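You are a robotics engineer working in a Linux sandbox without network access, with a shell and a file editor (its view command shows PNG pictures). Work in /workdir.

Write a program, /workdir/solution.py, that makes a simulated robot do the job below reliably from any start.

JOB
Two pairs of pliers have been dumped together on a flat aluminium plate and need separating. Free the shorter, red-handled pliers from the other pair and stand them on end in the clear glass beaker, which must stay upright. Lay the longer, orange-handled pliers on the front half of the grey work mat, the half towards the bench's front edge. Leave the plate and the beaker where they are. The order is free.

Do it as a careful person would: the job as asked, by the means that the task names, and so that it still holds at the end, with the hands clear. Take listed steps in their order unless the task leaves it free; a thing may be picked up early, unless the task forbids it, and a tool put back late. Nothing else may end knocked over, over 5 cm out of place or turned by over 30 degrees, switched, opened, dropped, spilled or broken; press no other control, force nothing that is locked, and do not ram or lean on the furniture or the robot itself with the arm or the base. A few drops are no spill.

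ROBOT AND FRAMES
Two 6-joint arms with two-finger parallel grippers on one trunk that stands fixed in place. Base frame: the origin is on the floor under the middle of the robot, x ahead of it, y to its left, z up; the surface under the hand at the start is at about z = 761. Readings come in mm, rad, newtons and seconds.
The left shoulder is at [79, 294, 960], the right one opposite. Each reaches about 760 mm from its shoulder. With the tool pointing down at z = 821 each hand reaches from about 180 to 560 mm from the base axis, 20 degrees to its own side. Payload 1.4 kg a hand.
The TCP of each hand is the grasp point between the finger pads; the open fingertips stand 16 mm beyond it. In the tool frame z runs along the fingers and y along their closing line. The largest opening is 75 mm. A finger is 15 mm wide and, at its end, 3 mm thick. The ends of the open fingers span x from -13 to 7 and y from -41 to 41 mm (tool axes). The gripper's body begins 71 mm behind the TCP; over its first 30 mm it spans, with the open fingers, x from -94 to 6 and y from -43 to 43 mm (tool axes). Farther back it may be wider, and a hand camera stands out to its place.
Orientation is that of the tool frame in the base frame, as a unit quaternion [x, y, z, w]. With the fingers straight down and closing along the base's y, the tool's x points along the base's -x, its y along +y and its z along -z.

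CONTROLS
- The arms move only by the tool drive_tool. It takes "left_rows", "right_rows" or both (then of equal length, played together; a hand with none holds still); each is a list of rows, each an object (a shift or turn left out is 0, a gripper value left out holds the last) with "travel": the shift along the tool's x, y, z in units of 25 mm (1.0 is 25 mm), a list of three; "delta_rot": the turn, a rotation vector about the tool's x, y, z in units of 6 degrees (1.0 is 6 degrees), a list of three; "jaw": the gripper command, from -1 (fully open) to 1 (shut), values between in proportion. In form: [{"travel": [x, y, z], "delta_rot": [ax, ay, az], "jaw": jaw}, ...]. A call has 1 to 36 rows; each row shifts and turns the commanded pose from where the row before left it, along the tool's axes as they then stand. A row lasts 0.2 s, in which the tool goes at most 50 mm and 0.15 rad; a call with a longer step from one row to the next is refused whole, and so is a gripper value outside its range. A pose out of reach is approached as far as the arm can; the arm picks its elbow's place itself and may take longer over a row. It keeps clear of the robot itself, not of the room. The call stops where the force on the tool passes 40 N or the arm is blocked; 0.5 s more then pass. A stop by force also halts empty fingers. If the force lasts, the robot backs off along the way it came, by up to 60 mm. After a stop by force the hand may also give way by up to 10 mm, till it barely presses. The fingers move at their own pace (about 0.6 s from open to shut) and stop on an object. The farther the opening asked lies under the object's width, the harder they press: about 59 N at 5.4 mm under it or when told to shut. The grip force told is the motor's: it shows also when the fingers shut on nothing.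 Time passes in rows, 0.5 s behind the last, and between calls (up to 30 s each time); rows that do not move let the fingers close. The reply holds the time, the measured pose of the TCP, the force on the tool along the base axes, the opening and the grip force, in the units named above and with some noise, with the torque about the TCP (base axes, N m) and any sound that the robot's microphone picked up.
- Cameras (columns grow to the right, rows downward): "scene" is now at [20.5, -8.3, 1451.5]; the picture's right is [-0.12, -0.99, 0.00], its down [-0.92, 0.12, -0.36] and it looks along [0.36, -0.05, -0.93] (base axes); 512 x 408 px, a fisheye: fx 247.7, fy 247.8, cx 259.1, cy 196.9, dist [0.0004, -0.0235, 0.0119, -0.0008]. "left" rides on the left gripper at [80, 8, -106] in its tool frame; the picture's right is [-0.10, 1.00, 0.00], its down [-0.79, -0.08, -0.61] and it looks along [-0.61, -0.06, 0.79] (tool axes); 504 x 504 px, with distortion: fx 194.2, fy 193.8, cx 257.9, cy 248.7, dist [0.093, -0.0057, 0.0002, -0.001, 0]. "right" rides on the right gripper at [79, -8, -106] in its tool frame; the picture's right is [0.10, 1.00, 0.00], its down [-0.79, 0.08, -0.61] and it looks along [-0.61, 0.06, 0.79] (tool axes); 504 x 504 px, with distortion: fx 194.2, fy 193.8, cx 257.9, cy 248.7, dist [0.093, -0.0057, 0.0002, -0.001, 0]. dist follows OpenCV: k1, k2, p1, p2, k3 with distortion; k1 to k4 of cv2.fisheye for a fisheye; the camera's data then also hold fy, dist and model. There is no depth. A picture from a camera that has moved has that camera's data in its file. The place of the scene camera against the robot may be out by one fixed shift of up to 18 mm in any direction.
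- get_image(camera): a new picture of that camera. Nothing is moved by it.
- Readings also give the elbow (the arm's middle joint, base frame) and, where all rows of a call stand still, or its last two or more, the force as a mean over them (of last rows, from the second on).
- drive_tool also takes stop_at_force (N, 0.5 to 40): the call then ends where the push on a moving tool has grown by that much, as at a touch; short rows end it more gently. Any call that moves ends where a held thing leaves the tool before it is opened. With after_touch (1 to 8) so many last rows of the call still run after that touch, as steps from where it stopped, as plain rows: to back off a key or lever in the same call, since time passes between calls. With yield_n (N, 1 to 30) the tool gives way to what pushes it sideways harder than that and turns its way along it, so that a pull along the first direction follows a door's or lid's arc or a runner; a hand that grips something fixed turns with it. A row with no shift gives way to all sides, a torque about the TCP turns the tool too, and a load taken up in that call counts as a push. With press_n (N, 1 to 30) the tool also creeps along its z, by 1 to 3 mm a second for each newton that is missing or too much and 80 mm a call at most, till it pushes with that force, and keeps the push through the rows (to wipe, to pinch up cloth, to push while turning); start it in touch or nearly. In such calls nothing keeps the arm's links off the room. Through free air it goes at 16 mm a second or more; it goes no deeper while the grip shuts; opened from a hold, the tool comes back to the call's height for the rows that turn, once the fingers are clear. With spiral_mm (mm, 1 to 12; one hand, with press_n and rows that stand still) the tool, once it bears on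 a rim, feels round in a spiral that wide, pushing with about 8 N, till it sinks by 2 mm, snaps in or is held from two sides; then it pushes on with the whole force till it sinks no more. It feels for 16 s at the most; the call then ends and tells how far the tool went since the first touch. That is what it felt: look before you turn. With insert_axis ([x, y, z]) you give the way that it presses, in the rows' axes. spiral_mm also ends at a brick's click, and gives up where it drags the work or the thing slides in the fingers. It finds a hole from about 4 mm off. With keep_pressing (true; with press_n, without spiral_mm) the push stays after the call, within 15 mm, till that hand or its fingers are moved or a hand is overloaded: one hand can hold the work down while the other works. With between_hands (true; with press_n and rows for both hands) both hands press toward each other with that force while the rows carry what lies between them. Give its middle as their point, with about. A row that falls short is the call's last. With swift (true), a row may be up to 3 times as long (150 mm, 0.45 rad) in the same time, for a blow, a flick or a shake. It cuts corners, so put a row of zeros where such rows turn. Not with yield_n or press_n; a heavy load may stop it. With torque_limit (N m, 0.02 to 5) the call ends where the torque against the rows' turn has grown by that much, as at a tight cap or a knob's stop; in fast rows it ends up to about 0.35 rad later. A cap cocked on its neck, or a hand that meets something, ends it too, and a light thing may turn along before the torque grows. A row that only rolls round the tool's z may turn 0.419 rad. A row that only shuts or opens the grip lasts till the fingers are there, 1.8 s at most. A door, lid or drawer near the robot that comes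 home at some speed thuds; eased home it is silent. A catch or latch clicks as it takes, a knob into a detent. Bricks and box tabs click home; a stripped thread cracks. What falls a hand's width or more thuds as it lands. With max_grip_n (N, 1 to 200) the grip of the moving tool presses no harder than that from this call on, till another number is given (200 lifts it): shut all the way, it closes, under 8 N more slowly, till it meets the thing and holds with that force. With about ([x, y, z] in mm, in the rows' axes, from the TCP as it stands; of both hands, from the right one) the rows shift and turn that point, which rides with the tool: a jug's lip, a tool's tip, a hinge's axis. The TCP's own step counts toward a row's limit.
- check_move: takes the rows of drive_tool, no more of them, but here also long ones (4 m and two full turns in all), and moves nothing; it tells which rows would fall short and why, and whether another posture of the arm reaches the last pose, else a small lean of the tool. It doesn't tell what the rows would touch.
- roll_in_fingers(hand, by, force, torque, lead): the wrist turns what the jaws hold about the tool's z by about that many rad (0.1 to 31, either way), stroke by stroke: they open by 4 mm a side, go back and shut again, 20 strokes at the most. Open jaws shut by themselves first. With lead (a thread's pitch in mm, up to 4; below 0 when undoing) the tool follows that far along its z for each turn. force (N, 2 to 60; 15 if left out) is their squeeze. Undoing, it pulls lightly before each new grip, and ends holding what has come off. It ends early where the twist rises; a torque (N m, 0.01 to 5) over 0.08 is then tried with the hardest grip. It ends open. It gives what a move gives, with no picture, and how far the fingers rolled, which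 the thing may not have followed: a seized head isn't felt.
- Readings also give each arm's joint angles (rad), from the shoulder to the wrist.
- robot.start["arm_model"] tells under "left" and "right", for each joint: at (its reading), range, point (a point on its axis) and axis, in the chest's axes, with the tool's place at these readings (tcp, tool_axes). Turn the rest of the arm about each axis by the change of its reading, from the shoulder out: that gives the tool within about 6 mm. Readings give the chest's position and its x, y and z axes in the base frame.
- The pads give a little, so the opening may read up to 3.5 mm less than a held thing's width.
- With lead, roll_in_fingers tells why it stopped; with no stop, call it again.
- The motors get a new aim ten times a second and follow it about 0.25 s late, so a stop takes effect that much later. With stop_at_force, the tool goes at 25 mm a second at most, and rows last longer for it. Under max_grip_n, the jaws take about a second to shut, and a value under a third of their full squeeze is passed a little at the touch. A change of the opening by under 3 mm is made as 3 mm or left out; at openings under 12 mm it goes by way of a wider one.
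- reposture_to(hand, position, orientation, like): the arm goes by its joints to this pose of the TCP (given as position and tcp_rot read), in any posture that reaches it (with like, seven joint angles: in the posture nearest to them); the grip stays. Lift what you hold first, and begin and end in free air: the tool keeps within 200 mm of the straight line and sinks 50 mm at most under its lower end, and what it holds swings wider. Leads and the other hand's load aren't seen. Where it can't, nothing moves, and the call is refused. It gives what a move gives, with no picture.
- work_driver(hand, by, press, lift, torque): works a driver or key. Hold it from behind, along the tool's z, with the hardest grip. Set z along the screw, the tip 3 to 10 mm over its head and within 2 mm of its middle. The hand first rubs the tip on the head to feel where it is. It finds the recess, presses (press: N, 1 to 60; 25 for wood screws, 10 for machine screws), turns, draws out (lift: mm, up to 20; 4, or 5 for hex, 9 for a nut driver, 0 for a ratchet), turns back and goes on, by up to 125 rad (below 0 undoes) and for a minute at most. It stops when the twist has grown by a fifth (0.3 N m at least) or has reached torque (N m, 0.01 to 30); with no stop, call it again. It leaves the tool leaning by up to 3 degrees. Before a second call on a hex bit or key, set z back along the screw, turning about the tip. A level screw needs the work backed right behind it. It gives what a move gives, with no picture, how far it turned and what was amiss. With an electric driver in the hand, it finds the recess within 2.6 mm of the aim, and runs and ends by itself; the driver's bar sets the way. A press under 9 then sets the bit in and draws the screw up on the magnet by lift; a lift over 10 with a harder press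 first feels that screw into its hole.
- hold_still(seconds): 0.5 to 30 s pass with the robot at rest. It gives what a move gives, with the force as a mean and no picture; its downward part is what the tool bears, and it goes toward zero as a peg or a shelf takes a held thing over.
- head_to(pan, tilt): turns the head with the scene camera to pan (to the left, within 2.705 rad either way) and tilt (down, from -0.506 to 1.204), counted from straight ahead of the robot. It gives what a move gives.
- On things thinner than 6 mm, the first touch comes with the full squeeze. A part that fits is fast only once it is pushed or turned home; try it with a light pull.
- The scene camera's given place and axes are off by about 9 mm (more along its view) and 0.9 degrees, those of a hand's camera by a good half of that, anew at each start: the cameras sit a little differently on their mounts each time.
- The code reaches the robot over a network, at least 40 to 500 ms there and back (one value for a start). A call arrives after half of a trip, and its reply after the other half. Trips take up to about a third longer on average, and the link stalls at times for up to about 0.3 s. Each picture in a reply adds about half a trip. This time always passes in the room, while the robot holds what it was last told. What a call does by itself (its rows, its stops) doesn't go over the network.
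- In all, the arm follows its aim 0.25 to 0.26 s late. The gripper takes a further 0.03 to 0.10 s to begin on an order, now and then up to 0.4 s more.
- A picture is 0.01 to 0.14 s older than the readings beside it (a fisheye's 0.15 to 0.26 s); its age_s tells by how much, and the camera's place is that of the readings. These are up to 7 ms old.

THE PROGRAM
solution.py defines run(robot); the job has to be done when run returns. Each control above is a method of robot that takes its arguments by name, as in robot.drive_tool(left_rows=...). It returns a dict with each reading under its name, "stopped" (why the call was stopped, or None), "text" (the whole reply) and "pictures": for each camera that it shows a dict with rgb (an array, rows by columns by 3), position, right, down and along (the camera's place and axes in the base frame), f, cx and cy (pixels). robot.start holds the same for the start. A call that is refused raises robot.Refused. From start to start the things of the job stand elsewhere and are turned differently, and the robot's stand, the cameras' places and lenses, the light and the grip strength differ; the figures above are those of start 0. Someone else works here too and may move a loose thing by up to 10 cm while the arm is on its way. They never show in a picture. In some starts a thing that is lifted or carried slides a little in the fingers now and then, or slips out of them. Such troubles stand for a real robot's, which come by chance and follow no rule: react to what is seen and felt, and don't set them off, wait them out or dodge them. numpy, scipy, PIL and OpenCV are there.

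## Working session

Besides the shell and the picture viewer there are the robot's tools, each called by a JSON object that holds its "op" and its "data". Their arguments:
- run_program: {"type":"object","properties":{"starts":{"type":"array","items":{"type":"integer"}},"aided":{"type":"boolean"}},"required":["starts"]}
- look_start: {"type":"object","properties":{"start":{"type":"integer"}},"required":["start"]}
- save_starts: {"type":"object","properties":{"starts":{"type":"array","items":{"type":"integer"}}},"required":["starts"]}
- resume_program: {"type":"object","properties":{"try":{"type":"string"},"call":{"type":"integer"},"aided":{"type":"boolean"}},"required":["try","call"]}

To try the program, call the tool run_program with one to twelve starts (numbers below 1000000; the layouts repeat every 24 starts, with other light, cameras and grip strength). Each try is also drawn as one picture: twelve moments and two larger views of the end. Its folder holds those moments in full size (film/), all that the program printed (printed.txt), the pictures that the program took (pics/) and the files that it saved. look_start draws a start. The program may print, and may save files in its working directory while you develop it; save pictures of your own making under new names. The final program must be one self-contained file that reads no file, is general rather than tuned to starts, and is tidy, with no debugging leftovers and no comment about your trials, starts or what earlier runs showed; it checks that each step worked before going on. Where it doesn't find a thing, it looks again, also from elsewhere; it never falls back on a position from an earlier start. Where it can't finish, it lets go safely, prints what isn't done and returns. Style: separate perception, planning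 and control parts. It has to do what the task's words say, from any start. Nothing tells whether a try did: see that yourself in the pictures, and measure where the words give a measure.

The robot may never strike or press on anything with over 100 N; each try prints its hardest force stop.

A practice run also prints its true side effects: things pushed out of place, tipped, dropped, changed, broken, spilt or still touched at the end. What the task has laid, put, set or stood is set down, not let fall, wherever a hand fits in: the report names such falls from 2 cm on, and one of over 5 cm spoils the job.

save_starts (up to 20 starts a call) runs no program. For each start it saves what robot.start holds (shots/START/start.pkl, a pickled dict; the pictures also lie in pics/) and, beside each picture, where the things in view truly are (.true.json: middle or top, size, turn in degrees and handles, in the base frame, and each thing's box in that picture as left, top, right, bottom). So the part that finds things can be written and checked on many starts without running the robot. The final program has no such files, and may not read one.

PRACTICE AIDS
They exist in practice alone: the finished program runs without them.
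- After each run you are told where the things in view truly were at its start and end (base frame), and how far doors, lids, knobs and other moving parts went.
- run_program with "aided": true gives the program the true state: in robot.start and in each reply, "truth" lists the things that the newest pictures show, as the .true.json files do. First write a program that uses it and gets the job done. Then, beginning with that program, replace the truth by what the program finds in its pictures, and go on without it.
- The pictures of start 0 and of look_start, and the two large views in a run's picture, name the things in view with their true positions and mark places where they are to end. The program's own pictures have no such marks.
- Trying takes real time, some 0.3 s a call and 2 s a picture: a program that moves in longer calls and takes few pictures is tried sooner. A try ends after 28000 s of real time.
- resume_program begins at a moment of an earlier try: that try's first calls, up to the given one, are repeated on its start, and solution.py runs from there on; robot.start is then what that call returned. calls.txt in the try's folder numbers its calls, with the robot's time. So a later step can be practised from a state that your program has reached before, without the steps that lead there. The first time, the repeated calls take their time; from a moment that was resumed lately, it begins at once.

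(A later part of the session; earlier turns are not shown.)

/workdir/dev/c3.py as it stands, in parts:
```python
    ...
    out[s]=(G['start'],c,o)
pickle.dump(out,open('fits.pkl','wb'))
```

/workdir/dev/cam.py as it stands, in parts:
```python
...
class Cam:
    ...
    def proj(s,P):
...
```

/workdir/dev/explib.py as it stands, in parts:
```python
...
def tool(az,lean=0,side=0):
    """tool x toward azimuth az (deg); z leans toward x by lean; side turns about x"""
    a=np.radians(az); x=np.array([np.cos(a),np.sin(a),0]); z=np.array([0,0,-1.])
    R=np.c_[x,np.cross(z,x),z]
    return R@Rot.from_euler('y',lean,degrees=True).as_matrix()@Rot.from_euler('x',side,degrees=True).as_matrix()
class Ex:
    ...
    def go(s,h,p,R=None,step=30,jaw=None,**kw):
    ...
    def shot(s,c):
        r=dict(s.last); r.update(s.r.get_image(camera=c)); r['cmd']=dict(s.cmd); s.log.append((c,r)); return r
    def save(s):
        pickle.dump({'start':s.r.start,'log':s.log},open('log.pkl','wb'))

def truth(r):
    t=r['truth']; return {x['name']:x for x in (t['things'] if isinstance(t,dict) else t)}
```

View /workdir/dev/a.png

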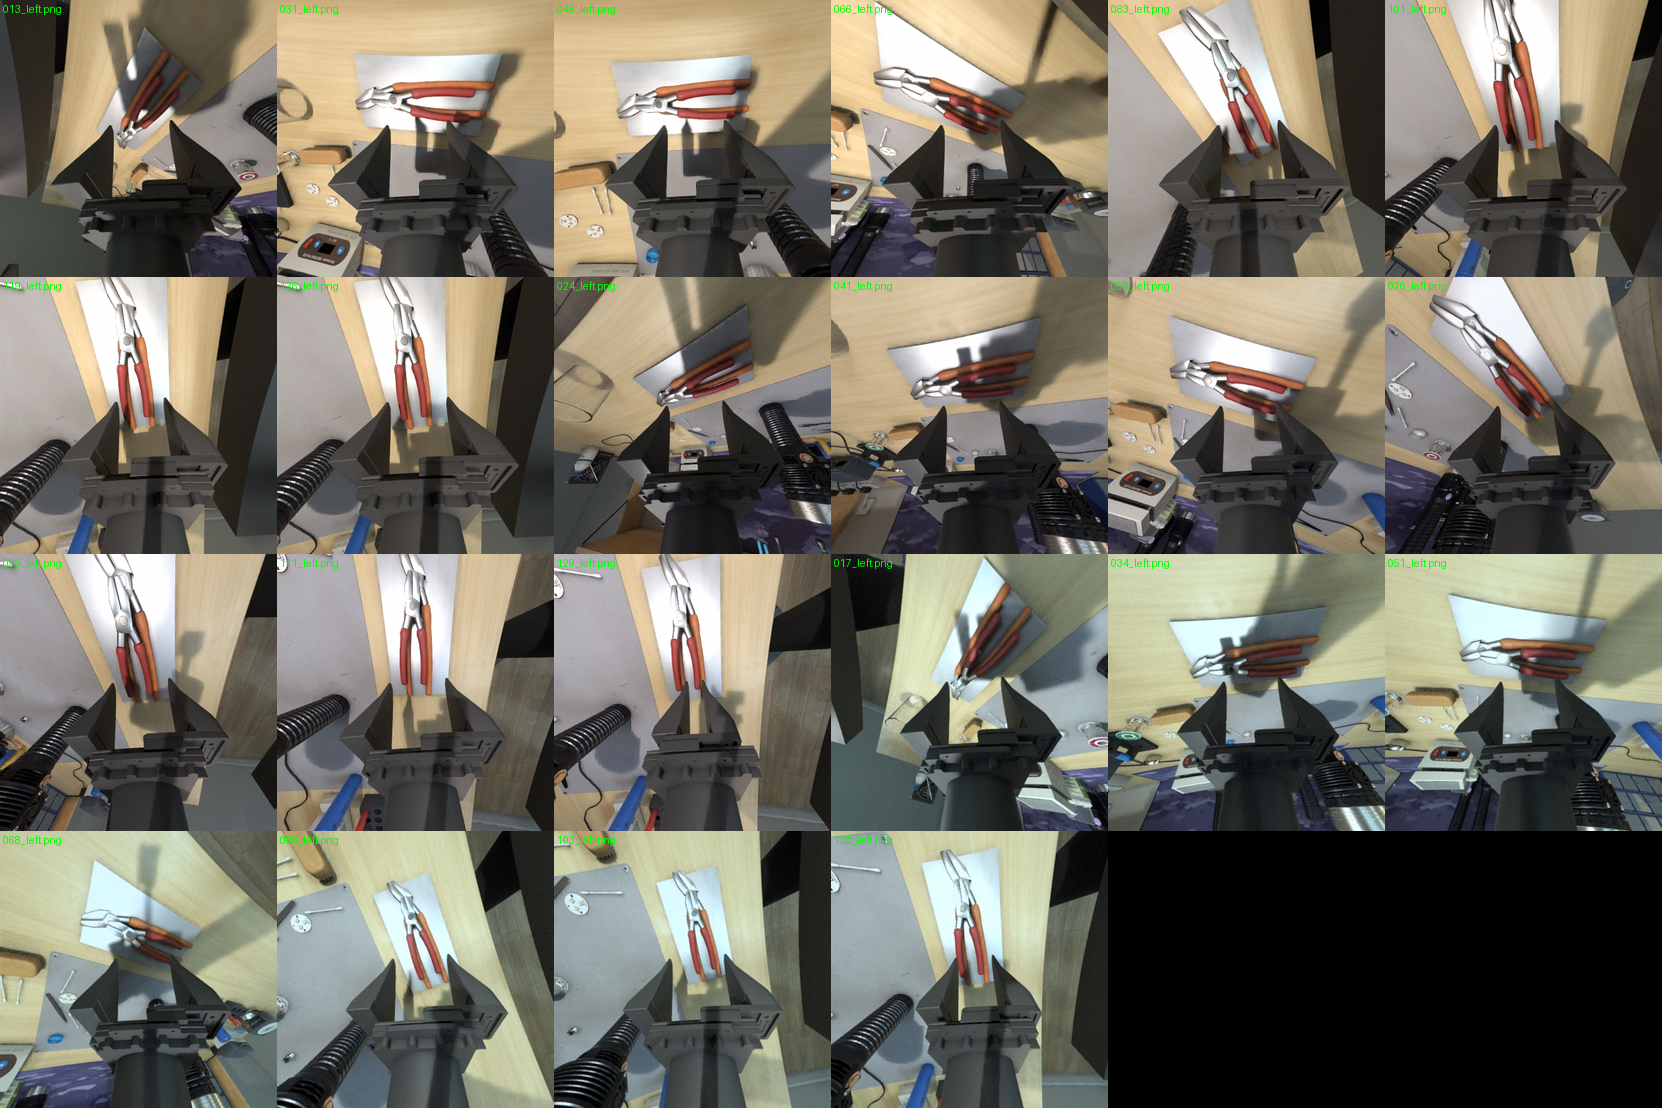

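```bash
cd /workdir/dev
cat > c5.py <<'E'
import pickle; from pl import *; from PIL import Image
F=pickle.load(open('fits.pkl','rb'))
def labels(rgb):
    f=gaussian_filter(rgb.astype(np.float32),(0.5,0.5,0))+4
    a=np.log(f[...,0]/f[...,1]); b=np.log(f[...,1]/f[...,2])
    red=(a>0.4)&(b<0.45*a); org=(a>0.36)&(b>=0.45*a)
    return red,org
V=[]
for s,(st,c,o) in F.items():
    for r,C,D,n,m,_ in o[:31]:
        if n>118 and s!=9: V.append((D,np.array([c[0],c[1],0.]),*labels(D.rgb)))
print(len(V))
xs=np.arange(-45,50,0.25); zs=np.arange(810,765,-0.25); X,Z=np.meshgrid(xs,zs)
ims=[]
for y in (-10,5,15,25,35,45,55,65,75,85,95,110):
    R=np.zeros(X.shape);O=R.copy();N=R.copy()
    for D,c,red,org in V:
        uv=D.proj(np.stack([X,np.full_like(X,y),Z],-1)+c)
        R+=map_coordinates(red*1.,[uv[...,1],uv[...,0]],order=1); O+=map_coordinates(org*1.,[uv[...,1],uv[...,0]],order=1)
    R/=len(V);O/=len(V); B=R+O
    im=np.stack([np.clip((B-0.6)/0.4,0,1),np.clip((B-0.6)/0.4,0,1)*O/(B+1e-6),0*R],-1); im=(im*255).astype(np.uint8)
    for z in range(770,810,10): im[int((810-z)*4),::3]=(0,160,255)
    for x in range(-40,50,10): im[::3,int((x+45)*4)]=(0,160,255)
    im=np.ascontiguousarray(im); cv2.putText(im,f'y={y}',(5,15),0,0.5,(255,255,255)); ims.append(im)
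Image.fromarray(np.vstack([np.hstack(ims[i:i+3]) for i in (0,3,6,9)])).save('a.png')
E
python3 c5.py
```

```text
31
```

View /workdir/dev/a.png

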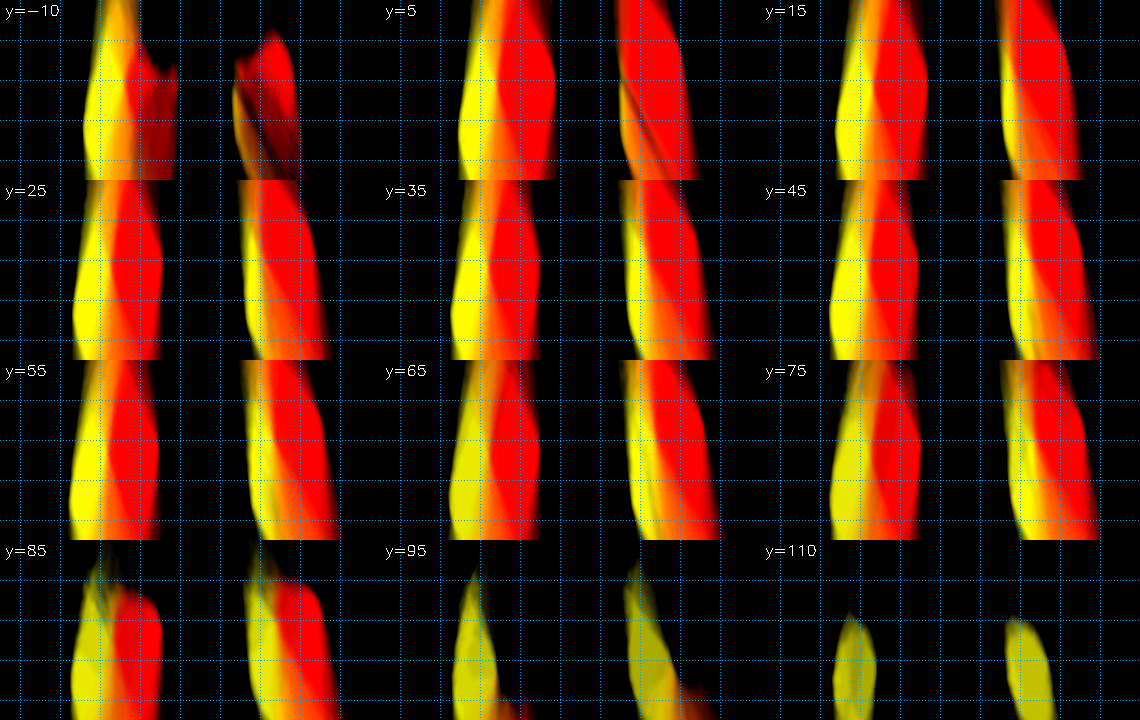

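```bash
cd /workdir/dev
cat > e3.py <<'E'
def run(robot):
    e=Ex(robot); T=truth(robot.start)
    c=np.array(T['aluminium cooling plate']['centre']); b=np.array(T['lab beaker']['centre'])
    robot.head_to(pan=0.0,tilt=1.05)
    e.go('right',[230,-400,1020],tool(170))
    e.go('left',[230,400,1020],tool(190))
    e.shot('scene')
    e.go('left',[c[0]-30,c[1]+60,960],tool(200,10))
    e.go('left',[c[0],c[1]+50,915],tool(268,20)); e.go('left',[c[0],c[1]+50,915]); e.shot('left')
    e.go('left',[c[0]+8,c[1]+45,845],tool(268,20)); e.go('left',[c[0]+8,c[1]+45,845]); e.shot('left')
    e.go('left',[c[0],c[1]+40,930],tool(268,20))
    e.go('left',[c[0]-20,c[1]+20,1000],tool(150,0))
    d=b[:2]-[60,300]; az=np.degrees(np.arctan2(d[1],d[0])); u=d/np.linalg.norm(d)
    R=tool(az+180,-55)
    for back,z in ((90,1000),(0,1000),(0,950)):
        p=[*(b[:2]-u*back),z]; e.go('left',p,R,jaw=-0.35); e.go('left',p); e.shot('left')
    e.shot('scene')
    if c[0]==320 and c[1]==80:
        e.go('left',[c[0]-20,c[1]+20,1000],tool(180,0),jaw=-1)
        e.go('left',[330,20,930],tool(180,0)); e.go('left',[330,20,930])
        for p,R in (([330,-110,950],tool(270,-25)),([330,-80,915],tool(270,-35)),([300,-120,1010],tool(250,-35))):
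            e.go('right',p,R); e.go('right',p); e.shot('right')
    e.save()
E
cat kin.py explib.py e3.py > ../solution.py
```

```text
(no output)
```

{"op": "run_program", "data": {"starts": [0,1,2,4,7,9,11,15,16,17,19,20], "aided": true}}

```text
start 0: the program ran to its end; ended at 48 s after 35 calls; force stops 0; side effects: none; picture: runs/006_start0/film.png
truly, at the start (base frame, mm): pliers middle [320.0, 85.0, 789.0], turned -91.0 degrees; water pump pliers middle [320.0, 79.0, 777.0], turned -90.0 degrees; grey work mat top [530.0, 215.0, 762.0], turned -90.0 degrees; big fan flashlight button middle [490.0, 238.0, 910.0], slid to -0.0 (shut 0.0, open 1.0); big fan flashlight middle [523.0, 228.0, 882.0], turned 73.0 degrees; aluminium cooling plate middle [320.0, 80.0, 765.0], turned -90.0 degrees; lab beaker middle [350.0, -191.0, 808.0], turned -6.0 degrees; big fan flashlight tail cap middle [524.0, 228.0, 772.0], turned 73.0 degrees; nail brush middle [460.0, -135.0, 778.0], turned -85.0 degrees; cotton swab middle [495.0, -45.0, 764.0], turned -10.0 degrees; battery pack middle [520.0, 475.0, 816.0], turned 60.0 degrees; led board middle [550.0, -35.0, 764.0], turned -90.0 degrees; solder spool middle [491.0, -246.0, 782.0], turned -60.0 degrees; solder spool middle [673.0, 109.0, 783.0], turned -113.0 degrees; cotton swab middle [546.0, -122.0, 763.0], turned -3.0 degrees; cotton swab middle [542.0, -144.0, 763.0], turned 4.0 degrees
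truly, at the end (base frame, mm): pliers middle [320.0, 85.0, 789.0], turned -91.0 degrees; beaker top [352.0, -191.0, 765.0], turned -6.0 degrees; water pump pliers middle [320.0, 79.0, 777.0], turned -90.0 degrees; grey work mat top [530.0, 215.0, 762.0], turned -90.0 degrees; aluminium cooling plate middle [320.0, 80.0, 765.0], turned -90.0 degrees; lab beaker middle [350.0, -191.0, 808.0], turned -6.0 degrees; cotton swab middle [495.0, -45.0, 764.0], turned -10.0 degrees; nail brush middle [460.0, -135.0, 778.0], turned -85.0 degrees; big fan flashlight middle [523.0, 228.0, 882.0], turned 73.0 degrees; led board middle [550.0, -35.0, 764.0], turned -90.0 degrees; fine tweezers arm middle [584.0, -54.0, 765.0], turned to -0.0 degrees (shut 0.0, open 2.0); cotton swab middle [546.0, -122.0, 763.0], turned -3.0 degrees; big fan flashlight tail cap middle [524.0, 228.0, 772.0], turned 73.0 degrees; cotton swab middle [542.0, -144.0, 763.0], turned 4.0 degrees; solder spool middle [491.0, -246.0, 782.0], turned -60.0 degrees; cotton swab middle [638.0, -5.0, 764.0], turned -151.0 degrees
truly, parts that move: big fan flashlight button slides from 0 (shut) to 1 (open) mm: -0 at the start, -0 to -0 on the way, -0 at the end; fine tweezers arm turns from 0 (shut) to 2 (open) degrees: -0 at the start, -0 to -0 on the way, -0 at the end; solder station heat dial turns from -120 (shut) to 120 (open) degrees: -120 at the start, -120 to -120 on the way, -120 at the end; big fan flashlight cooling fan turns from 0 (shut) to 360 (open) degrees: -0 at the start, -0 to -0 on the way, -0 at the end

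start 1: the program ran to its end; ended at 31 s after 23 calls; force stops 0; side effects: none; picture: runs/006_start1/film.png
truly, at the start (base frame, mm): pliers middle [420.0, 35.0, 789.0], turned -91.0 degrees; beaker top [321.0, -173.0, 765.0], turned 106.0 degrees; water pump pliers middle [420.0, 29.0, 777.0], turned -90.0 degrees; grey work mat top [630.0, 165.0, 762.0], turned -90.0 degrees; lab beaker middle [321.0, -175.0, 808.0], turned 106.0 degrees; aluminium cooling plate middle [420.0, 30.0, 765.0], turned -90.0 degrees; nail brush middle [560.0, -185.0, 778.0], turned -85.0 degrees; big fan flashlight button middle [590.0, 188.0, 910.0], slid to -0.0 (shut 0.0, open 1.0); solder spool middle [591.0, -296.0, 782.0], turned -60.0 degrees; cotton swab middle [595.0, -95.0, 764.0], turned -10.0 degrees; big fan flashlight middle [623.0, 178.0, 882.0], turned 73.0 degrees; cotton swab middle [642.0, -194.0, 763.0], turned 4.0 degrees; cotton swab middle [646.0, -172.0, 763.0], turned -3.0 degrees; led board middle [650.0, -85.0, 764.0], turned -90.0 degrees; big fan flashlight tail cap middle [624.0, 178.0, 772.0], turned 73.0 degrees; fine tweezers arm middle [684.0, -104.0, 765.0], turned to -0.0 degrees (shut 0.0, open 2.0)
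truly, at the end (base frame, mm): pliers middle [420.0, 35.0, 789.0], turned -91.0 degrees; beaker top [321.0, -173.0, 765.0], turned 106.0 degrees; water pump pliers middle [420.0, 29.0, 777.0], turned -90.0 degrees; grey work mat top [630.0, 165.0, 762.0], turned -90.0 degrees; nail brush middle [560.0, -185.0, 778.0], turned -85.0 degrees; cotton swab middle [595.0, -95.0, 764.0], turned -10.0 degrees; lab beaker middle [321.0, -175.0, 808.0], turned 106.0 degrees; solder spool middle [591.0, -296.0, 782.0], turned -60.0 degrees; cotton swab middle [646.0, -172.0, 763.0], turned -3.0 degrees; cotton swab middle [642.0, -194.0, 763.0], turned 4.0 degrees; led board middle [650.0, -85.0, 764.0], turned -90.0 degrees; aluminium cooling plate middle [420.0, 30.0, 765.0], turned -90.0 degrees; fine tweezers arm middle [684.0, -104.0, 765.0], turned to -0.0 degrees (shut 0.0, open 2.0); fine tweezers middle [693.0, -99.0, 763.0], turned 28.0 degrees; led board middle [690.0, -270.0, 762.0], turned -10.0 degrees; led board middle [730.0, -220.0, 762.0], turned -50.0 degrees
truly, parts that move: big fan flashlight button slides from 0 (shut) to 1 (open) mm: -0 at the start, -0 to -0 on the way, -0 at the end; fine tweezers arm turns from 0 (shut) to 2 (open) degrees: -0 at the start, -0 to -0 on the way, -0 at the end; big fan flashlight cooling fan turns from 0 (shut) to 360 (open) degrees: -0 at the start, -0 to -0 on the way, -0 at the end

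start 2: the program ran to its end; ended at 37 s after 23 calls; force stops 0; side effects: none; picture: runs/006_start2/film.png
truly, at the start (base frame, mm): pliers middle [320.0, 135.0, 789.0], turned -91.0 degrees; beaker top [383.0, -226.0, 765.0], turned 64.0 degrees; water pump pliers middle [320.0, 129.0, 777.0], turned -90.0 degrees; grey work mat top [530.0, 265.0, 762.0], turned -90.0 degrees; big fan flashlight middle [523.0, 278.0, 882.0], turned 73.0 degrees; aluminium cooling plate middle [320.0, 130.0, 765.0], turned -90.0 degrees; lab beaker middle [382.0, -228.0, 808.0], turned 64.0 degrees; nail brush middle [460.0, -85.0, 778.0], turned -85.0 degrees; solder spool middle [491.0, -196.0, 782.0], turned -60.0 degrees; cotton swab middle [495.0, 5.0, 764.0], turned -10.0 degrees; big fan flashlight tail cap middle [524.0, 278.0, 772.0], turned 73.0 degrees; cotton swab middle [542.0, -94.0, 763.0], turned 4.0 degrees; cotton swab middle [546.0, -72.0, 763.0], turned -3.0 degrees; led board middle [550.0, 15.0, 764.0], turned -90.0 degrees; fine tweezers arm middle [584.0, -4.0, 765.0], turned to -0.0 degrees (shut 0.0, open 2.0); led board middle [590.0, -170.0, 762.0], turned -10.0 degrees
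truly, at the end (base frame, mm): pliers middle [320.0, 135.0, 789.0], turned -91.0 degrees; beaker top [383.0, -226.0, 765.0], turned 64.0 degrees; water pump pliers middle [320.0, 129.0, 777.0], turned -90.0 degrees; lab beaker middle [382.0, -228.0, 808.0], turned 64.0 degrees; solder spool middle [491.0, -196.0, 782.0], turned -60.0 degrees; nail brush middle [460.0, -85.0, 778.0], turned -85.0 degrees; soldering iron middle [594.0, -280.0, 807.0], turned 0.0 degrees; soldering iron cord middle [493.0, -400.0, 767.0]; soldering iron stand middle [590.0, -280.0, 788.0], turned -90.0 degrees; cotton swab middle [542.0, -94.0, 763.0], turned 4.0 degrees; cotton swab middle [546.0, -72.0, 763.0], turned -3.0 degrees; cotton swab middle [495.0, 5.0, 764.0], turned -10.0 degrees; solder station heat dial middle [579.0, -461.0, 795.0], turned to -120.0 degrees (shut -120.0, open 120.0); led board middle [550.0, 15.0, 764.0], turned -90.0 degrees; alcohol bottle cap middle [475.0, -635.0, 894.0], turned -80.0 degrees; fine tweezers arm middle [584.0, -4.0, 765.0], turned to -0.0 degrees (shut 0.0, open 2.0)
truly, parts that move: fine tweezers arm turns from 0 (shut) to 2 (open) degrees: -0 at the start, -0 to -0 on the way, -0 at the end; solder station heat dial turns from -120 (shut) to 120 (open) degrees: -120 at the start, -120 to -120 on the way, -120 at the end; solder station power switch turns from -12 (shut) to 12 (open) degrees: -12 at the start, -12 to -12 on the way, -12 at the end; big fan flashlight cooling fan turns from 0 (shut) to 360 (open) degrees: -0 at the start, -0 to -0 on the way, -0 at the end; big fan flashlight button slides from 0 (shut) to 1 (open) mm: -0 at the start, -0 to -0 on the way, -0 at the end

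start 4: the program ran to its end; ended at 32 s after 23 calls; force stops 0; side effects: none; picture: runs/006_start4/film.png
truly, at the start (base frame, mm): pliers middle [370.0, 35.0, 789.0], turned -91.0 degrees; beaker top [412.0, -258.0, 765.0], turned -101.0 degrees; water pump pliers middle [370.0, 29.0, 777.0], turned -90.0 degrees; grey work mat top [580.0, 165.0, 762.0], turned -90.0 degrees; lab beaker middle [412.0, -256.0, 808.0], turned -101.0 degrees; aluminium cooling plate middle [370.0, 30.0, 765.0], turned -90.0 degrees; nail brush middle [510.0, -185.0, 778.0], turned -85.0 degrees; cotton swab middle [545.0, -95.0, 764.0], turned -10.0 degrees; big fan flashlight button middle [540.0, 188.0, 910.0], slid to -0.0 (shut 0.0, open 1.0); big fan flashlight middle [573.0, 178.0, 882.0], turned 73.0 degrees; solder spool middle [541.0, -296.0, 782.0], turned -60.0 degrees; cotton swab middle [596.0, -172.0, 763.0], turned -3.0 degrees; cotton swab middle [592.0, -194.0, 763.0], turned 4.0 degrees; led board middle [600.0, -85.0, 764.0], turned -90.0 degrees; fine tweezers arm middle [634.0, -104.0, 765.0], turned to -0.0 degrees (shut 0.0, open 2.0); fine tweezers middle [643.0, -99.0, 763.0], turned 28.0 degrees
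truly, at the end (base frame, mm): pliers middle [370.0, 35.0, 789.0], turned -91.0 degrees; beaker top [412.0, -258.0, 765.0], turned -101.0 degrees; water pump pliers middle [370.0, 29.0, 777.0], turned -90.0 degrees; nail brush middle [510.0, -185.0, 778.0], turned -85.0 degrees; cotton swab middle [592.0, -194.0, 763.0], turned 4.0 degrees; cotton swab middle [596.0, -172.0, 763.0], turned -3.0 degrees; cotton swab middle [545.0, -95.0, 764.0], turned -10.0 degrees; lab beaker middle [412.0, -256.0, 808.0], turned -101.0 degrees; solder spool middle [541.0, -296.0, 782.0], turned -60.0 degrees; led board middle [600.0, -85.0, 764.0], turned -90.0 degrees; fine tweezers arm middle [634.0, -104.0, 765.0], turned to -0.0 degrees (shut 0.0, open 2.0); fine tweezers middle [643.0, -99.0, 763.0], turned 28.0 degrees; led board middle [640.0, -270.0, 762.0], turned -10.0 degrees; led board middle [680.0, -220.0, 762.0], turned -50.0 degrees; soldering iron middle [644.0, -380.0, 807.0], turned 0.0 degrees; cotton swab middle [688.0, -55.0, 764.0], turned -151.0 degrees
truly, parts that move: big fan flashlight button slides from 0 (shut) to 1 (open) mm: -0 at the start, -0 to -0 on the way, -0 at the end; fine tweezers arm turns from 0 (shut) to 2 (open) degrees: -0 at the start, -0 to -0 on the way, -0 at the end; big fan flashlight cooling fan turns from 0 (shut) to 360 (open) degrees: -0 at the start, -0 to -0 on the way, -0 at the end

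start 7: the program ran to its end; ended at 31 s after 23 calls; force stops 0; side effects: none; picture: runs/006_start7/film.png
truly, at the start (base frame, mm): pliers middle [320.0, 35.0, 789.0], turned -91.0 degrees; beaker top [271.0, -194.0, 765.0], turned -42.0 degrees; water pump pliers middle [320.0, 29.0, 777.0], turned -90.0 degrees; grey work mat top [530.0, 165.0, 762.0], turned -90.0 degrees; lab beaker middle [270.0, -193.0, 808.0], turned -42.0 degrees; big fan flashlight button middle [490.0, 188.0, 910.0], slid to -0.0 (shut 0.0, open 1.0); aluminium cooling plate middle [320.0, 30.0, 765.0], turned -90.0 degrees; big fan flashlight middle [523.0, 178.0, 882.0], turned 73.0 degrees; nail brush middle [460.0, -185.0, 778.0], turned -85.0 degrees; cotton swab middle [495.0, -95.0, 764.0], turned -10.0 degrees; big fan flashlight tail cap middle [524.0, 178.0, 772.0], turned 73.0 degrees; solder spool middle [491.0, -296.0, 782.0], turned -60.0 degrees; cotton swab middle [546.0, -172.0, 763.0], turned -3.0 degrees; cotton swab middle [542.0, -194.0, 763.0], turned 4.0 degrees; led board middle [550.0, -85.0, 764.0], turned -90.0 degrees; fine tweezers arm middle [584.0, -104.0, 765.0], turned to -0.0 degrees (shut 0.0, open 2.0)
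truly, at the end (base frame, mm): water pump pliers middle [320.0, 29.0, 777.0], turned -90.0 degrees; grey work mat top [530.0, 165.0, 762.0], turned -90.0 degrees; lab beaker middle [270.0, -193.0, 808.0], turned -42.0 degrees; nail brush middle [460.0, -185.0, 778.0], turned -85.0 degrees; aluminium cooling plate middle [320.0, 30.0, 765.0], turned -90.0 degrees; solder spool middle [491.0, -296.0, 782.0], turned -60.0 degrees; cotton swab middle [495.0, -95.0, 764.0], turned -10.0 degrees; cotton swab middle [542.0, -194.0, 763.0], turned 4.0 degrees; cotton swab middle [546.0, -172.0, 763.0], turned -3.0 degrees; led board middle [550.0, -85.0, 764.0], turned -90.0 degrees; fine tweezers arm middle [584.0, -104.0, 765.0], turned to -0.0 degrees (shut 0.0, open 2.0); led board middle [590.0, -270.0, 762.0], turned -10.0 degrees; soldering iron cord middle [493.0, -500.0, 767.0]; soldering iron middle [594.0, -380.0, 807.0], turned 0.0 degrees; led board middle [630.0, -220.0, 762.0], turned -50.0 degrees; soldering iron stand middle [590.0, -380.0, 788.0], turned -90.0 degrees
truly, parts that move: big fan flashlight button slides from 0 (shut) to 1 (open) mm: -0 at the start, -0 to -0 on the way, -0 at the end; fine tweezers arm turns from 0 (shut) to 2 (open) degrees: -0 at the start, -0 to -0 on the way, -0 at the end; solder station heat dial turns from -120 (shut) to 120 (open) degrees: -120 at the start, -120 to -120 on the way, -120 at the end; charger lid turns from 0 (shut) to 105 (open) degrees: -0 at the start, -0 to -0 on the way, -0 at the end; big fan flashlight cooling fan turns from 0 (shut) to 360 (open) degrees: -0 at the start, -0 to -0 on the way, -0 at the end

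start 9: the program ran to its end; ended at 29 s after 23 calls; force stops 0; side effects: none; picture: runs/006_start9/film.png
truly, at the start (base frame, mm): pliers middle [370.0, 135.0, 789.0], turned -91.0 degrees; beaker top [305.0, -120.0, 765.0], turned -64.0 degrees; water pump pliers middle [370.0, 129.0, 777.0], turned -90.0 degrees; grey work mat top [580.0, 265.0, 762.0], turned -90.0 degrees; lab beaker middle [304.0, -118.0, 808.0], turned -64.0 degrees; aluminium cooling plate middle [370.0, 130.0, 765.0], turned -90.0 degrees; big fan flashlight button middle [540.0, 288.0, 910.0], slid to -0.0 (shut 0.0, open 1.0); big fan flashlight middle [573.0, 278.0, 882.0], turned 73.0 degrees; nail brush middle [510.0, -85.0, 778.0], turned -85.0 degrees; big fan flashlight tail cap middle [574.0, 278.0, 772.0], turned 73.0 degrees; solder spool middle [541.0, -196.0, 782.0], turned -60.0 degrees; cotton swab middle [545.0, 5.0, 764.0], turned -10.0 degrees; cotton swab middle [592.0, -94.0, 763.0], turned 4.0 degrees; cotton swab middle [596.0, -72.0, 763.0], turned -3.0 degrees; battery pack middle [570.0, 525.0, 816.0], turned 60.0 degrees; led board middle [600.0, 15.0, 764.0], turned -90.0 degrees
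truly, at the end (base frame, mm): pliers middle [370.0, 135.0, 789.0], turned -91.0 degrees; beaker top [305.0, -120.0, 765.0], turned -64.0 degrees; water pump pliers middle [370.0, 129.0, 777.0], turned -90.0 degrees; grey work mat top [580.0, 265.0, 762.0], turned -90.0 degrees; lab beaker middle [304.0, -118.0, 808.0], turned -64.0 degrees; nail brush middle [510.0, -85.0, 778.0], turned -85.0 degrees; solder spool middle [541.0, -196.0, 782.0], turned -60.0 degrees; aluminium cooling plate middle [370.0, 130.0, 765.0], turned -90.0 degrees; cotton swab middle [545.0, 5.0, 764.0], turned -10.0 degrees; cotton swab middle [592.0, -94.0, 763.0], turned 4.0 degrees; cotton swab middle [596.0, -72.0, 763.0], turned -3.0 degrees; led board middle [600.0, 15.0, 764.0], turned -90.0 degrees; soldering iron middle [644.0, -280.0, 807.0], turned 0.0 degrees; led board middle [640.0, -170.0, 762.0], turned -10.0 degrees; fine tweezers arm middle [634.0, -4.0, 765.0], turned to -0.0 degrees (shut 0.0, open 2.0); alcohol bottle cap middle [525.0, -635.0, 894.0], turned -80.0 degrees
truly, parts that move: big fan flashlight button slides from 0 (shut) to 1 (open) mm: -0 at the start, -0 to -0 on the way, -0 at the end; fine tweezers arm turns from 0 (shut) to 2 (open) degrees: -0 at the start, -0 to -0 on the way, -0 at the end; big fan flashlight cooling fan turns from 0 (shut) to 360 (open) degrees: -0 at the start, -0 to -0 on the way, -0 at the end

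start 11: the program ran to its end; ended at 27 s after 23 calls; force stops 0; side effects: none; picture: runs/006_start11/film.png
truly, at the start (base frame, mm): pliers middle [420.0, 135.0, 789.0], turned -91.0 degrees; beaker top [446.0, -98.0, 765.0], turned -114.0 degrees; water pump pliers middle [420.0, 129.0, 777.0], turned -90.0 degrees; grey work mat top [630.0, 265.0, 762.0], turned -90.0 degrees; aluminium cooling plate middle [420.0, 130.0, 765.0], turned -90.0 degrees; lab beaker middle [447.0, -96.0, 808.0], turned -114.0 degrees; big fan flashlight middle [623.0, 278.0, 882.0], turned 73.0 degrees; big fan flashlight tail cap middle [624.0, 278.0, 772.0], turned 73.0 degrees; cotton swab middle [595.0, 5.0, 764.0], turned -10.0 degrees; nail brush middle [560.0, -85.0, 778.0], turned -85.0 degrees; led board middle [650.0, 15.0, 764.0], turned -90.0 degrees; solder spool middle [591.0, -196.0, 782.0], turned -60.0 degrees; fine tweezers arm middle [684.0, -4.0, 765.0], turned to -0.0 degrees (shut 0.0, open 2.0)
truly, at the end (base frame, mm): pliers middle [420.0, 135.0, 789.0], turned -91.0 degrees; beaker top [446.0, -98.0, 765.0], turned -114.0 degrees; water pump pliers middle [420.0, 129.0, 777.0], turned -90.0 degrees; nail brush middle [560.0, -85.0, 778.0], turned -85.0 degrees; cotton swab middle [595.0, 5.0, 764.0], turned -10.0 degrees; led board middle [650.0, 15.0, 764.0], turned -90.0 degrees; cotton swab middle [646.0, -72.0, 763.0], turned -3.0 degrees; cotton swab middle [642.0, -94.0, 763.0], turned 4.0 degrees; fine tweezers arm middle [684.0, -4.0, 765.0], turned to -0.0 degrees (shut 0.0, open 2.0); fine tweezers middle [693.0, 1.0, 763.0], turned 28.0 degrees; lab beaker middle [447.0, -96.0, 808.0], turned -114.0 degrees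; solder spool middle [591.0, -196.0, 782.0], turned -60.0 degrees; cotton swab middle [738.0, 45.0, 764.0], turned -151.0 degrees; led board middle [730.0, -120.0, 762.0], turned -50.0 degrees; led board middle [690.0, -170.0, 762.0], turned -10.0 degrees; flux pot middle [763.0, 94.0, 771.0], turned -90.0 degrees
truly, parts that move: fine tweezers arm turns from 0 (shut) to 2 (open) degrees: -0 at the start, -0 to -0 on the way, -0 at the end; big fan flashlight button slides from 0 (shut) to 1 (open) mm: -0 at the start, -0 to -0 on the way, -0 at the end; big fan flashlight cooling fan turns from 0 (shut) to 360 (open) degrees: -0 at the start, -0 to -0 on the way, -0 at the end

start 15: the program ran to its end; ended at 34 s after 23 calls; force stops 0; side effects: none; picture: runs/006_start15/film.png
truly, at the start (base frame, mm): pliers middle [370.0, 35.0, 789.0], turned -91.0 degrees; beaker top [353.0, -290.0, 765.0], turned -176.0 degrees; water pump pliers middle [370.0, 29.0, 777.0], turned -90.0 degrees; grey work mat top [580.0, 165.0, 762.0], turned -90.0 degrees; aluminium cooling plate middle [370.0, 30.0, 765.0], turned -90.0 degrees; lab beaker middle [355.0, -290.0, 808.0], turned -176.0 degrees; big fan flashlight button middle [540.0, 188.0, 910.0], slid to -0.0 (shut 0.0, open 1.0); big fan flashlight middle [573.0, 178.0, 882.0], turned 73.0 degrees; nail brush middle [510.0, -185.0, 778.0], turned -85.0 degrees; cotton swab middle [545.0, -95.0, 764.0], turned -10.0 degrees; big fan flashlight tail cap middle [574.0, 178.0, 772.0], turned 73.0 degrees; solder spool middle [541.0, -296.0, 782.0], turned -60.0 degrees; cotton swab middle [592.0, -194.0, 763.0], turned 4.0 degrees; cotton swab middle [596.0, -172.0, 763.0], turned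 -3.0 degrees; led board middle [600.0, -85.0, 764.0], turned -90.0 degrees; fine tweezers arm middle [634.0, -104.0, 765.0], turned to -0.0 degrees (shut 0.0, open 2.0)
truly, at the end (base frame, mm): pliers middle [370.0, 35.0, 789.0], turned -91.0 degrees; water pump pliers middle [370.0, 29.0, 777.0], turned -90.0 degrees; grey work mat top [580.0, 165.0, 762.0], turned -90.0 degrees; nail brush middle [510.0, -185.0, 778.0], turned -85.0 degrees; solder spool middle [541.0, -296.0, 782.0], turned -60.0 degrees; lab beaker middle [355.0, -290.0, 808.0], turned -176.0 degrees; cotton swab middle [592.0, -194.0, 763.0], turned 4.0 degrees; cotton swab middle [596.0, -172.0, 763.0], turned -3.0 degrees; cotton swab middle [545.0, -95.0, 764.0], turned -10.0 degrees; led board middle [640.0, -270.0, 762.0], turned -10.0 degrees; led board middle [600.0, -85.0, 764.0], turned -90.0 degrees; soldering iron middle [644.0, -380.0, 807.0], turned 0.0 degrees; fine tweezers arm middle [634.0, -104.0, 765.0], turned to -0.0 degrees (shut 0.0, open 2.0); fine tweezers middle [643.0, -99.0, 763.0], turned 28.0 degrees; led board middle [680.0, -220.0, 762.0], turned -50.0 degrees; soldering iron stand middle [640.0, -380.0, 788.0], turned -90.0 degrees
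truly, parts that move: big fan flashlight button slides from 0 (shut) to 1 (open) mm: -0 at the start, -0 to -0 on the way, -0 at the end; fine tweezers arm turns from 0 (shut) to 2 (open) degrees: -0 at the start, -0 to -0 on the way, -0 at the end; big fan flashlight cooling fan turns from 0 (shut) to 360 (open) degrees: -0 at the start, -0 to -0 on the way, -0 at the end

start 16: the program ran to its end; ended at 26 s after 23 calls; force stops 0; side effects: none; picture: runs/006_start16/film.png
truly, at the start (base frame, mm): pliers middle [420.0, 35.0, 789.0], turned -91.0 degrees; beaker top [444.0, -166.0, 765.0], turned -94.0 degrees; water pump pliers middle [420.0, 29.0, 777.0], turned -90.0 degrees; grey work mat top [630.0, 165.0, 762.0], turned -90.0 degrees; lab beaker middle [444.0, -164.0, 808.0], turned -94.0 degrees; aluminium cooling plate middle [420.0, 30.0, 765.0], turned -90.0 degrees; big fan flashlight button middle [590.0, 188.0, 910.0], slid to -0.0 (shut 0.0, open 1.0); nail brush middle [560.0, -185.0, 778.0], turned -85.0 degrees; big fan flashlight middle [623.0, 178.0, 882.0], turned 73.0 degrees; cotton swab middle [595.0, -95.0, 764.0], turned -10.0 degrees; solder spool middle [591.0, -296.0, 782.0], turned -60.0 degrees; big fan flashlight tail cap middle [624.0, 178.0, 772.0], turned 73.0 degrees; cotton swab middle [642.0, -194.0, 763.0], turned 4.0 degrees; cotton swab middle [646.0, -172.0, 763.0], turned -3.0 degrees; led board middle [650.0, -85.0, 764.0], turned -90.0 degrees; fine tweezers arm middle [684.0, -104.0, 765.0], turned to -0.0 degrees (shut 0.0, open 2.0)
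truly, at the end (base frame, mm): pliers middle [420.0, 35.0, 789.0], turned -91.0 degrees; beaker top [444.0, -166.0, 765.0], turned -94.0 degrees; water pump pliers middle [420.0, 29.0, 777.0], turned -90.0 degrees; grey work mat top [630.0, 165.0, 762.0], turned -90.0 degrees; cotton swab middle [595.0, -95.0, 764.0], turned -10.0 degrees; led board middle [650.0, -85.0, 764.0], turned -90.0 degrees; nail brush middle [560.0, -185.0, 778.0], turned -85.0 degrees; fine tweezers arm middle [684.0, -104.0, 765.0], turned to -0.0 degrees (shut 0.0, open 2.0); fine tweezers middle [693.0, -99.0, 763.0], turned 28.0 degrees; lab beaker middle [444.0, -164.0, 808.0], turned -94.0 degrees; cotton swab middle [646.0, -172.0, 763.0], turned -3.0 degrees; cotton swab middle [642.0, -194.0, 763.0], turned 4.0 degrees; big fan flashlight middle [623.0, 178.0, 882.0], turned 73.0 degrees; cotton swab middle [738.0, -55.0, 764.0], turned -151.0 degrees; aluminium cooling plate middle [420.0, 30.0, 765.0], turned -90.0 degrees; flux pot middle [763.0, -6.0, 771.0], turned -90.0 degrees
truly, parts that move: big fan flashlight button slides from 0 (shut) to 1 (open) mm: -0 at the start, -0 to -0 on the way, -0 at the end; fine tweezers arm turns from 0 (shut) to 2 (open) degrees: -0 at the start, -0 to -0 on the way, -0 at the end; big fan flashlight cooling fan turns from 0 (shut) to 360 (open) degrees: -0 at the start, -0 to -0 on the way, -0 at the end

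start 17: the program ran to its end; ended at 29 s after 23 calls; force stops 0; side effects: none; picture: runs/006_start17/film.png
truly, at the start (base frame, mm): pliers middle [370.0, 135.0, 789.0], turned -91.0 degrees; beaker top [349.0, -267.0, 765.0], turned -26.0 degrees; water pump pliers middle [370.0, 129.0, 777.0], turned -90.0 degrees; grey work mat top [580.0, 265.0, 762.0], turned -90.0 degrees; aluminium cooling plate middle [370.0, 130.0, 765.0], turned -90.0 degrees; lab beaker middle [347.0, -266.0, 808.0], turned -26.0 degrees; big fan flashlight button middle [540.0, 288.0, 910.0], slid to -0.0 (shut 0.0, open 1.0); big fan flashlight middle [573.0, 278.0, 882.0], turned 73.0 degrees; nail brush middle [510.0, -85.0, 778.0], turned -85.0 degrees; solder spool middle [541.0, -196.0, 782.0], turned -60.0 degrees; cotton swab middle [545.0, 5.0, 764.0], turned -10.0 degrees; big fan flashlight tail cap middle [574.0, 278.0, 772.0], turned 73.0 degrees; cotton swab middle [592.0, -94.0, 763.0], turned 4.0 degrees; cotton swab middle [596.0, -72.0, 763.0], turned -3.0 degrees; led board middle [600.0, 15.0, 764.0], turned -90.0 degrees
truly, at the end (base frame, mm): water pump pliers middle [370.0, 129.0, 777.0], turned -90.0 degrees; grey work mat top [580.0, 265.0, 762.0], turned -90.0 degrees; lab beaker middle [347.0, -266.0, 808.0], turned -26.0 degrees; solder spool middle [541.0, -196.0, 782.0], turned -60.0 degrees; soldering iron cord middle [543.0, -400.0, 767.0]; nail brush middle [510.0, -85.0, 778.0], turned -85.0 degrees; soldering iron middle [644.0, -280.0, 807.0], turned 0.0 degrees; soldering iron stand middle [640.0, -280.0, 788.0], turned -90.0 degrees; led board middle [640.0, -170.0, 762.0], turned -10.0 degrees; solder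 station heat dial middle [629.0, -461.0, 795.0], turned to -120.0 degrees (shut -120.0, open 120.0); alcohol bottle cap middle [525.0, -635.0, 894.0], turned -80.0 degrees; solder station power switch middle [638.0, -494.0, 794.0], turned to -12.0 degrees (shut -12.0, open 12.0); alcohol bottle middle [525.0, -635.0, 830.0], turned -80.0 degrees; led board middle [680.0, -120.0, 762.0], turned -50.0 degrees; solder station middle [700.0, -450.0, 795.0], turned -90.0 degrees
truly, parts that move: big fan flashlight button slides from 0 (shut) to 1 (open) mm: -0 at the start, -0 to -0 on the way, -0 at the end; fine tweezers arm turns from 0 (shut) to 2 (open) degrees: -0 at the start, -0 to -0 on the way, -0 at the end; big fan flashlight cooling fan turns from 0 (shut) to 360 (open) degrees: -0 at the start, -0 to -0 on the way, -0 at the end; solder station heat dial turns from -120 (shut) to 120 (open) degrees: -120 at the start, -120 to -120 on the way, -120 at the end; solder station power switch turns from -12 (shut) to 12 (open) degrees: -12 at the start, -12 to -12 on the way, -12 at the end

start 19: the program ran to its end; ended at 29 s after 23 calls; force stops 0; side effects: none; picture: runs/006_start19/film.png
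truly, at the start (base frame, mm): pliers middle [320.0, 135.0, 789.0], turned -91.0 degrees; beaker top [291.0, -134.0, 765.0], turned 101.0 degrees; water pump pliers middle [320.0, 129.0, 777.0], turned -90.0 degrees; grey work mat top [530.0, 265.0, 762.0], turned -90.0 degrees; lab beaker middle [291.0, -136.0, 808.0], turned 101.0 degrees; big fan flashlight cooling fan middle [487.0, 289.0, 940.0], turned to -0.0 degrees (shut 0.0, open 360.0); big fan flashlight button middle [490.0, 288.0, 910.0], slid to -0.0 (shut 0.0, open 1.0); nail brush middle [460.0, -85.0, 778.0], turned -85.0 degrees; big fan flashlight middle [523.0, 278.0, 882.0], turned 73.0 degrees; solder spool middle [491.0, -196.0, 782.0], turned -60.0 degrees; cotton swab middle [495.0, 5.0, 764.0], turned -10.0 degrees; aluminium cooling plate middle [320.0, 130.0, 765.0], turned -90.0 degrees; cotton swab middle [542.0, -94.0, 763.0], turned 4.0 degrees; cotton swab middle [546.0, -72.0, 763.0], turned -3.0 degrees; led board middle [550.0, 15.0, 764.0], turned -90.0 degrees; big fan flashlight tail cap middle [524.0, 278.0, 772.0], turned 73.0 degrees
truly, at the end (base frame, mm): pliers middle [320.0, 135.0, 789.0], turned -91.0 degrees; beaker top [291.0, -134.0, 765.0], turned 101.0 degrees; water pump pliers middle [320.0, 129.0, 777.0], turned -90.0 degrees; grey work mat top [530.0, 265.0, 762.0], turned -90.0 degrees; lab beaker middle [291.0, -136.0, 808.0], turned 101.0 degrees; nail brush middle [460.0, -85.0, 778.0], turned -85.0 degrees; solder spool middle [491.0, -196.0, 782.0], turned -60.0 degrees; cotton swab middle [495.0, 5.0, 764.0], turned -10.0 degrees; cotton swab middle [542.0, -94.0, 763.0], turned 4.0 degrees; cotton swab middle [546.0, -72.0, 763.0], turned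 -3.0 degrees; aluminium cooling plate middle [320.0, 130.0, 765.0], turned -90.0 degrees; soldering iron middle [594.0, -280.0, 807.0], turned 0.0 degrees; led board middle [550.0, 15.0, 764.0], turned -90.0 degrees; led board middle [590.0, -170.0, 762.0], turned -10.0 degrees; soldering iron cord middle [493.0, -400.0, 767.0]; fine tweezers arm middle [584.0, -4.0, 765.0], turned to -0.0 degrees (shut 0.0, open 2.0)
truly, parts that move: big fan flashlight cooling fan turns from 0 (shut) to 360 (open) degrees: -0 at the start, -0 to -0 on the way, -0 at the end; big fan flashlight button slides from 0 (shut) to 1 (open) mm: -0 at the start, -0 to -0 on the way, -0 at the end; solder station heat dial turns from -120 (shut) to 120 (open) degrees: -120 at the start, -120 to -120 on the way, -120 at the end; fine tweezers arm turns from 0 (shut) to 2 (open) degrees: -0 at the start, -0 to -0 on the way, -0 at the end

start 20: the program ran to its end; ended at 27 s after 23 calls; force stops 0; side effects: none; picture: runs/006_start20/film.png
truly, at the start (base frame, mm): pliers middle [370.0, 35.0, 789.0], turned -91.0 degrees; beaker top [289.0, -189.0, 765.0], turned 118.0 degrees; water pump pliers middle [370.0, 29.0, 777.0], turned -90.0 degrees; grey work mat top [580.0, 165.0, 762.0], turned -90.0 degrees; lab beaker middle [290.0, -191.0, 808.0], turned 118.0 degrees; big fan flashlight button middle [540.0, 188.0, 910.0], slid to -0.0 (shut 0.0, open 1.0); nail brush middle [510.0, -185.0, 778.0], turned -85.0 degrees; aluminium cooling plate middle [370.0, 30.0, 765.0], turned -90.0 degrees; big fan flashlight middle [573.0, 178.0, 882.0], turned 73.0 degrees; solder spool middle [541.0, -296.0, 782.0], turned -60.0 degrees; cotton swab middle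 [545.0, -95.0, 764.0], turned -10.0 degrees; cotton swab middle [592.0, -194.0, 763.0], turned 4.0 degrees; cotton swab middle [596.0, -172.0, 763.0], turned -3.0 degrees; big fan flashlight tail cap middle [574.0, 178.0, 772.0], turned 73.0 degrees; led board middle [600.0, -85.0, 764.0], turned -90.0 degrees; soldering iron middle [644.0, -380.0, 807.0], turned 0.0 degrees
truly, at the end (base frame, mm): pliers middle [370.0, 35.0, 789.0], turned -91.0 degrees; beaker top [289.0, -189.0, 765.0], turned 118.0 degrees; water pump pliers middle [370.0, 29.0, 777.0], turned -90.0 degrees; grey work mat top [580.0, 165.0, 762.0], turned -90.0 degrees; lab beaker middle [290.0, -191.0, 808.0], turned 118.0 degrees; nail brush middle [510.0, -185.0, 778.0], turned -85.0 degrees; solder spool middle [541.0, -296.0, 782.0], turned -60.0 degrees; cotton swab middle [545.0, -95.0, 764.0], turned -10.0 degrees; cotton swab middle [592.0, -194.0, 763.0], turned 4.0 degrees; cotton swab middle [596.0, -172.0, 763.0], turned -3.0 degrees; aluminium cooling plate middle [370.0, 30.0, 765.0], turned -90.0 degrees; led board middle [600.0, -85.0, 764.0], turned -90.0 degrees; fine tweezers arm middle [634.0, -104.0, 765.0], turned to -0.0 degrees (shut 0.0, open 2.0); fine tweezers middle [643.0, -99.0, 763.0], turned 28.0 degrees; led board middle [640.0, -270.0, 762.0], turned -10.0 degrees; soldering iron middle [644.0, -380.0, 807.0], turned 0.0 degrees
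truly, parts that move: big fan flashlight button slides from 0 (shut) to 1 (open) mm: -0 at the start, -0 to -0 on the way, -0 at the end; fine tweezers arm turns from 0 (shut) to 2 (open) degrees: -0 at the start, -0 to -0 on the way, -0 at the end; big fan flashlight cooling fan turns from 0 (shut) to 360 (open) degrees: -0 at the start, -0 to -0 on the way, -0 at the end
```

```bash
cd /workdir/dev
python3 - <<'E'
import pickle,numpy as np
from PIL import Image
G=pickle.load(open('../runs/006_start0/log.pkl','rb'))['log']
ims=[r['pictures'][c]['rgb'] for c,r in G]
ims=[np.pad(i,((0,504-i.shape[0]),(0,0),(0,0)))[:,:504] for i in ims]
Image.fromarray(np.vstack([np.hstack(ims[3:6]),np.hstack([i[::-1,::-1] for i in ims[7:10]])])).save('a.png')
E
```

```text
(no output)
```

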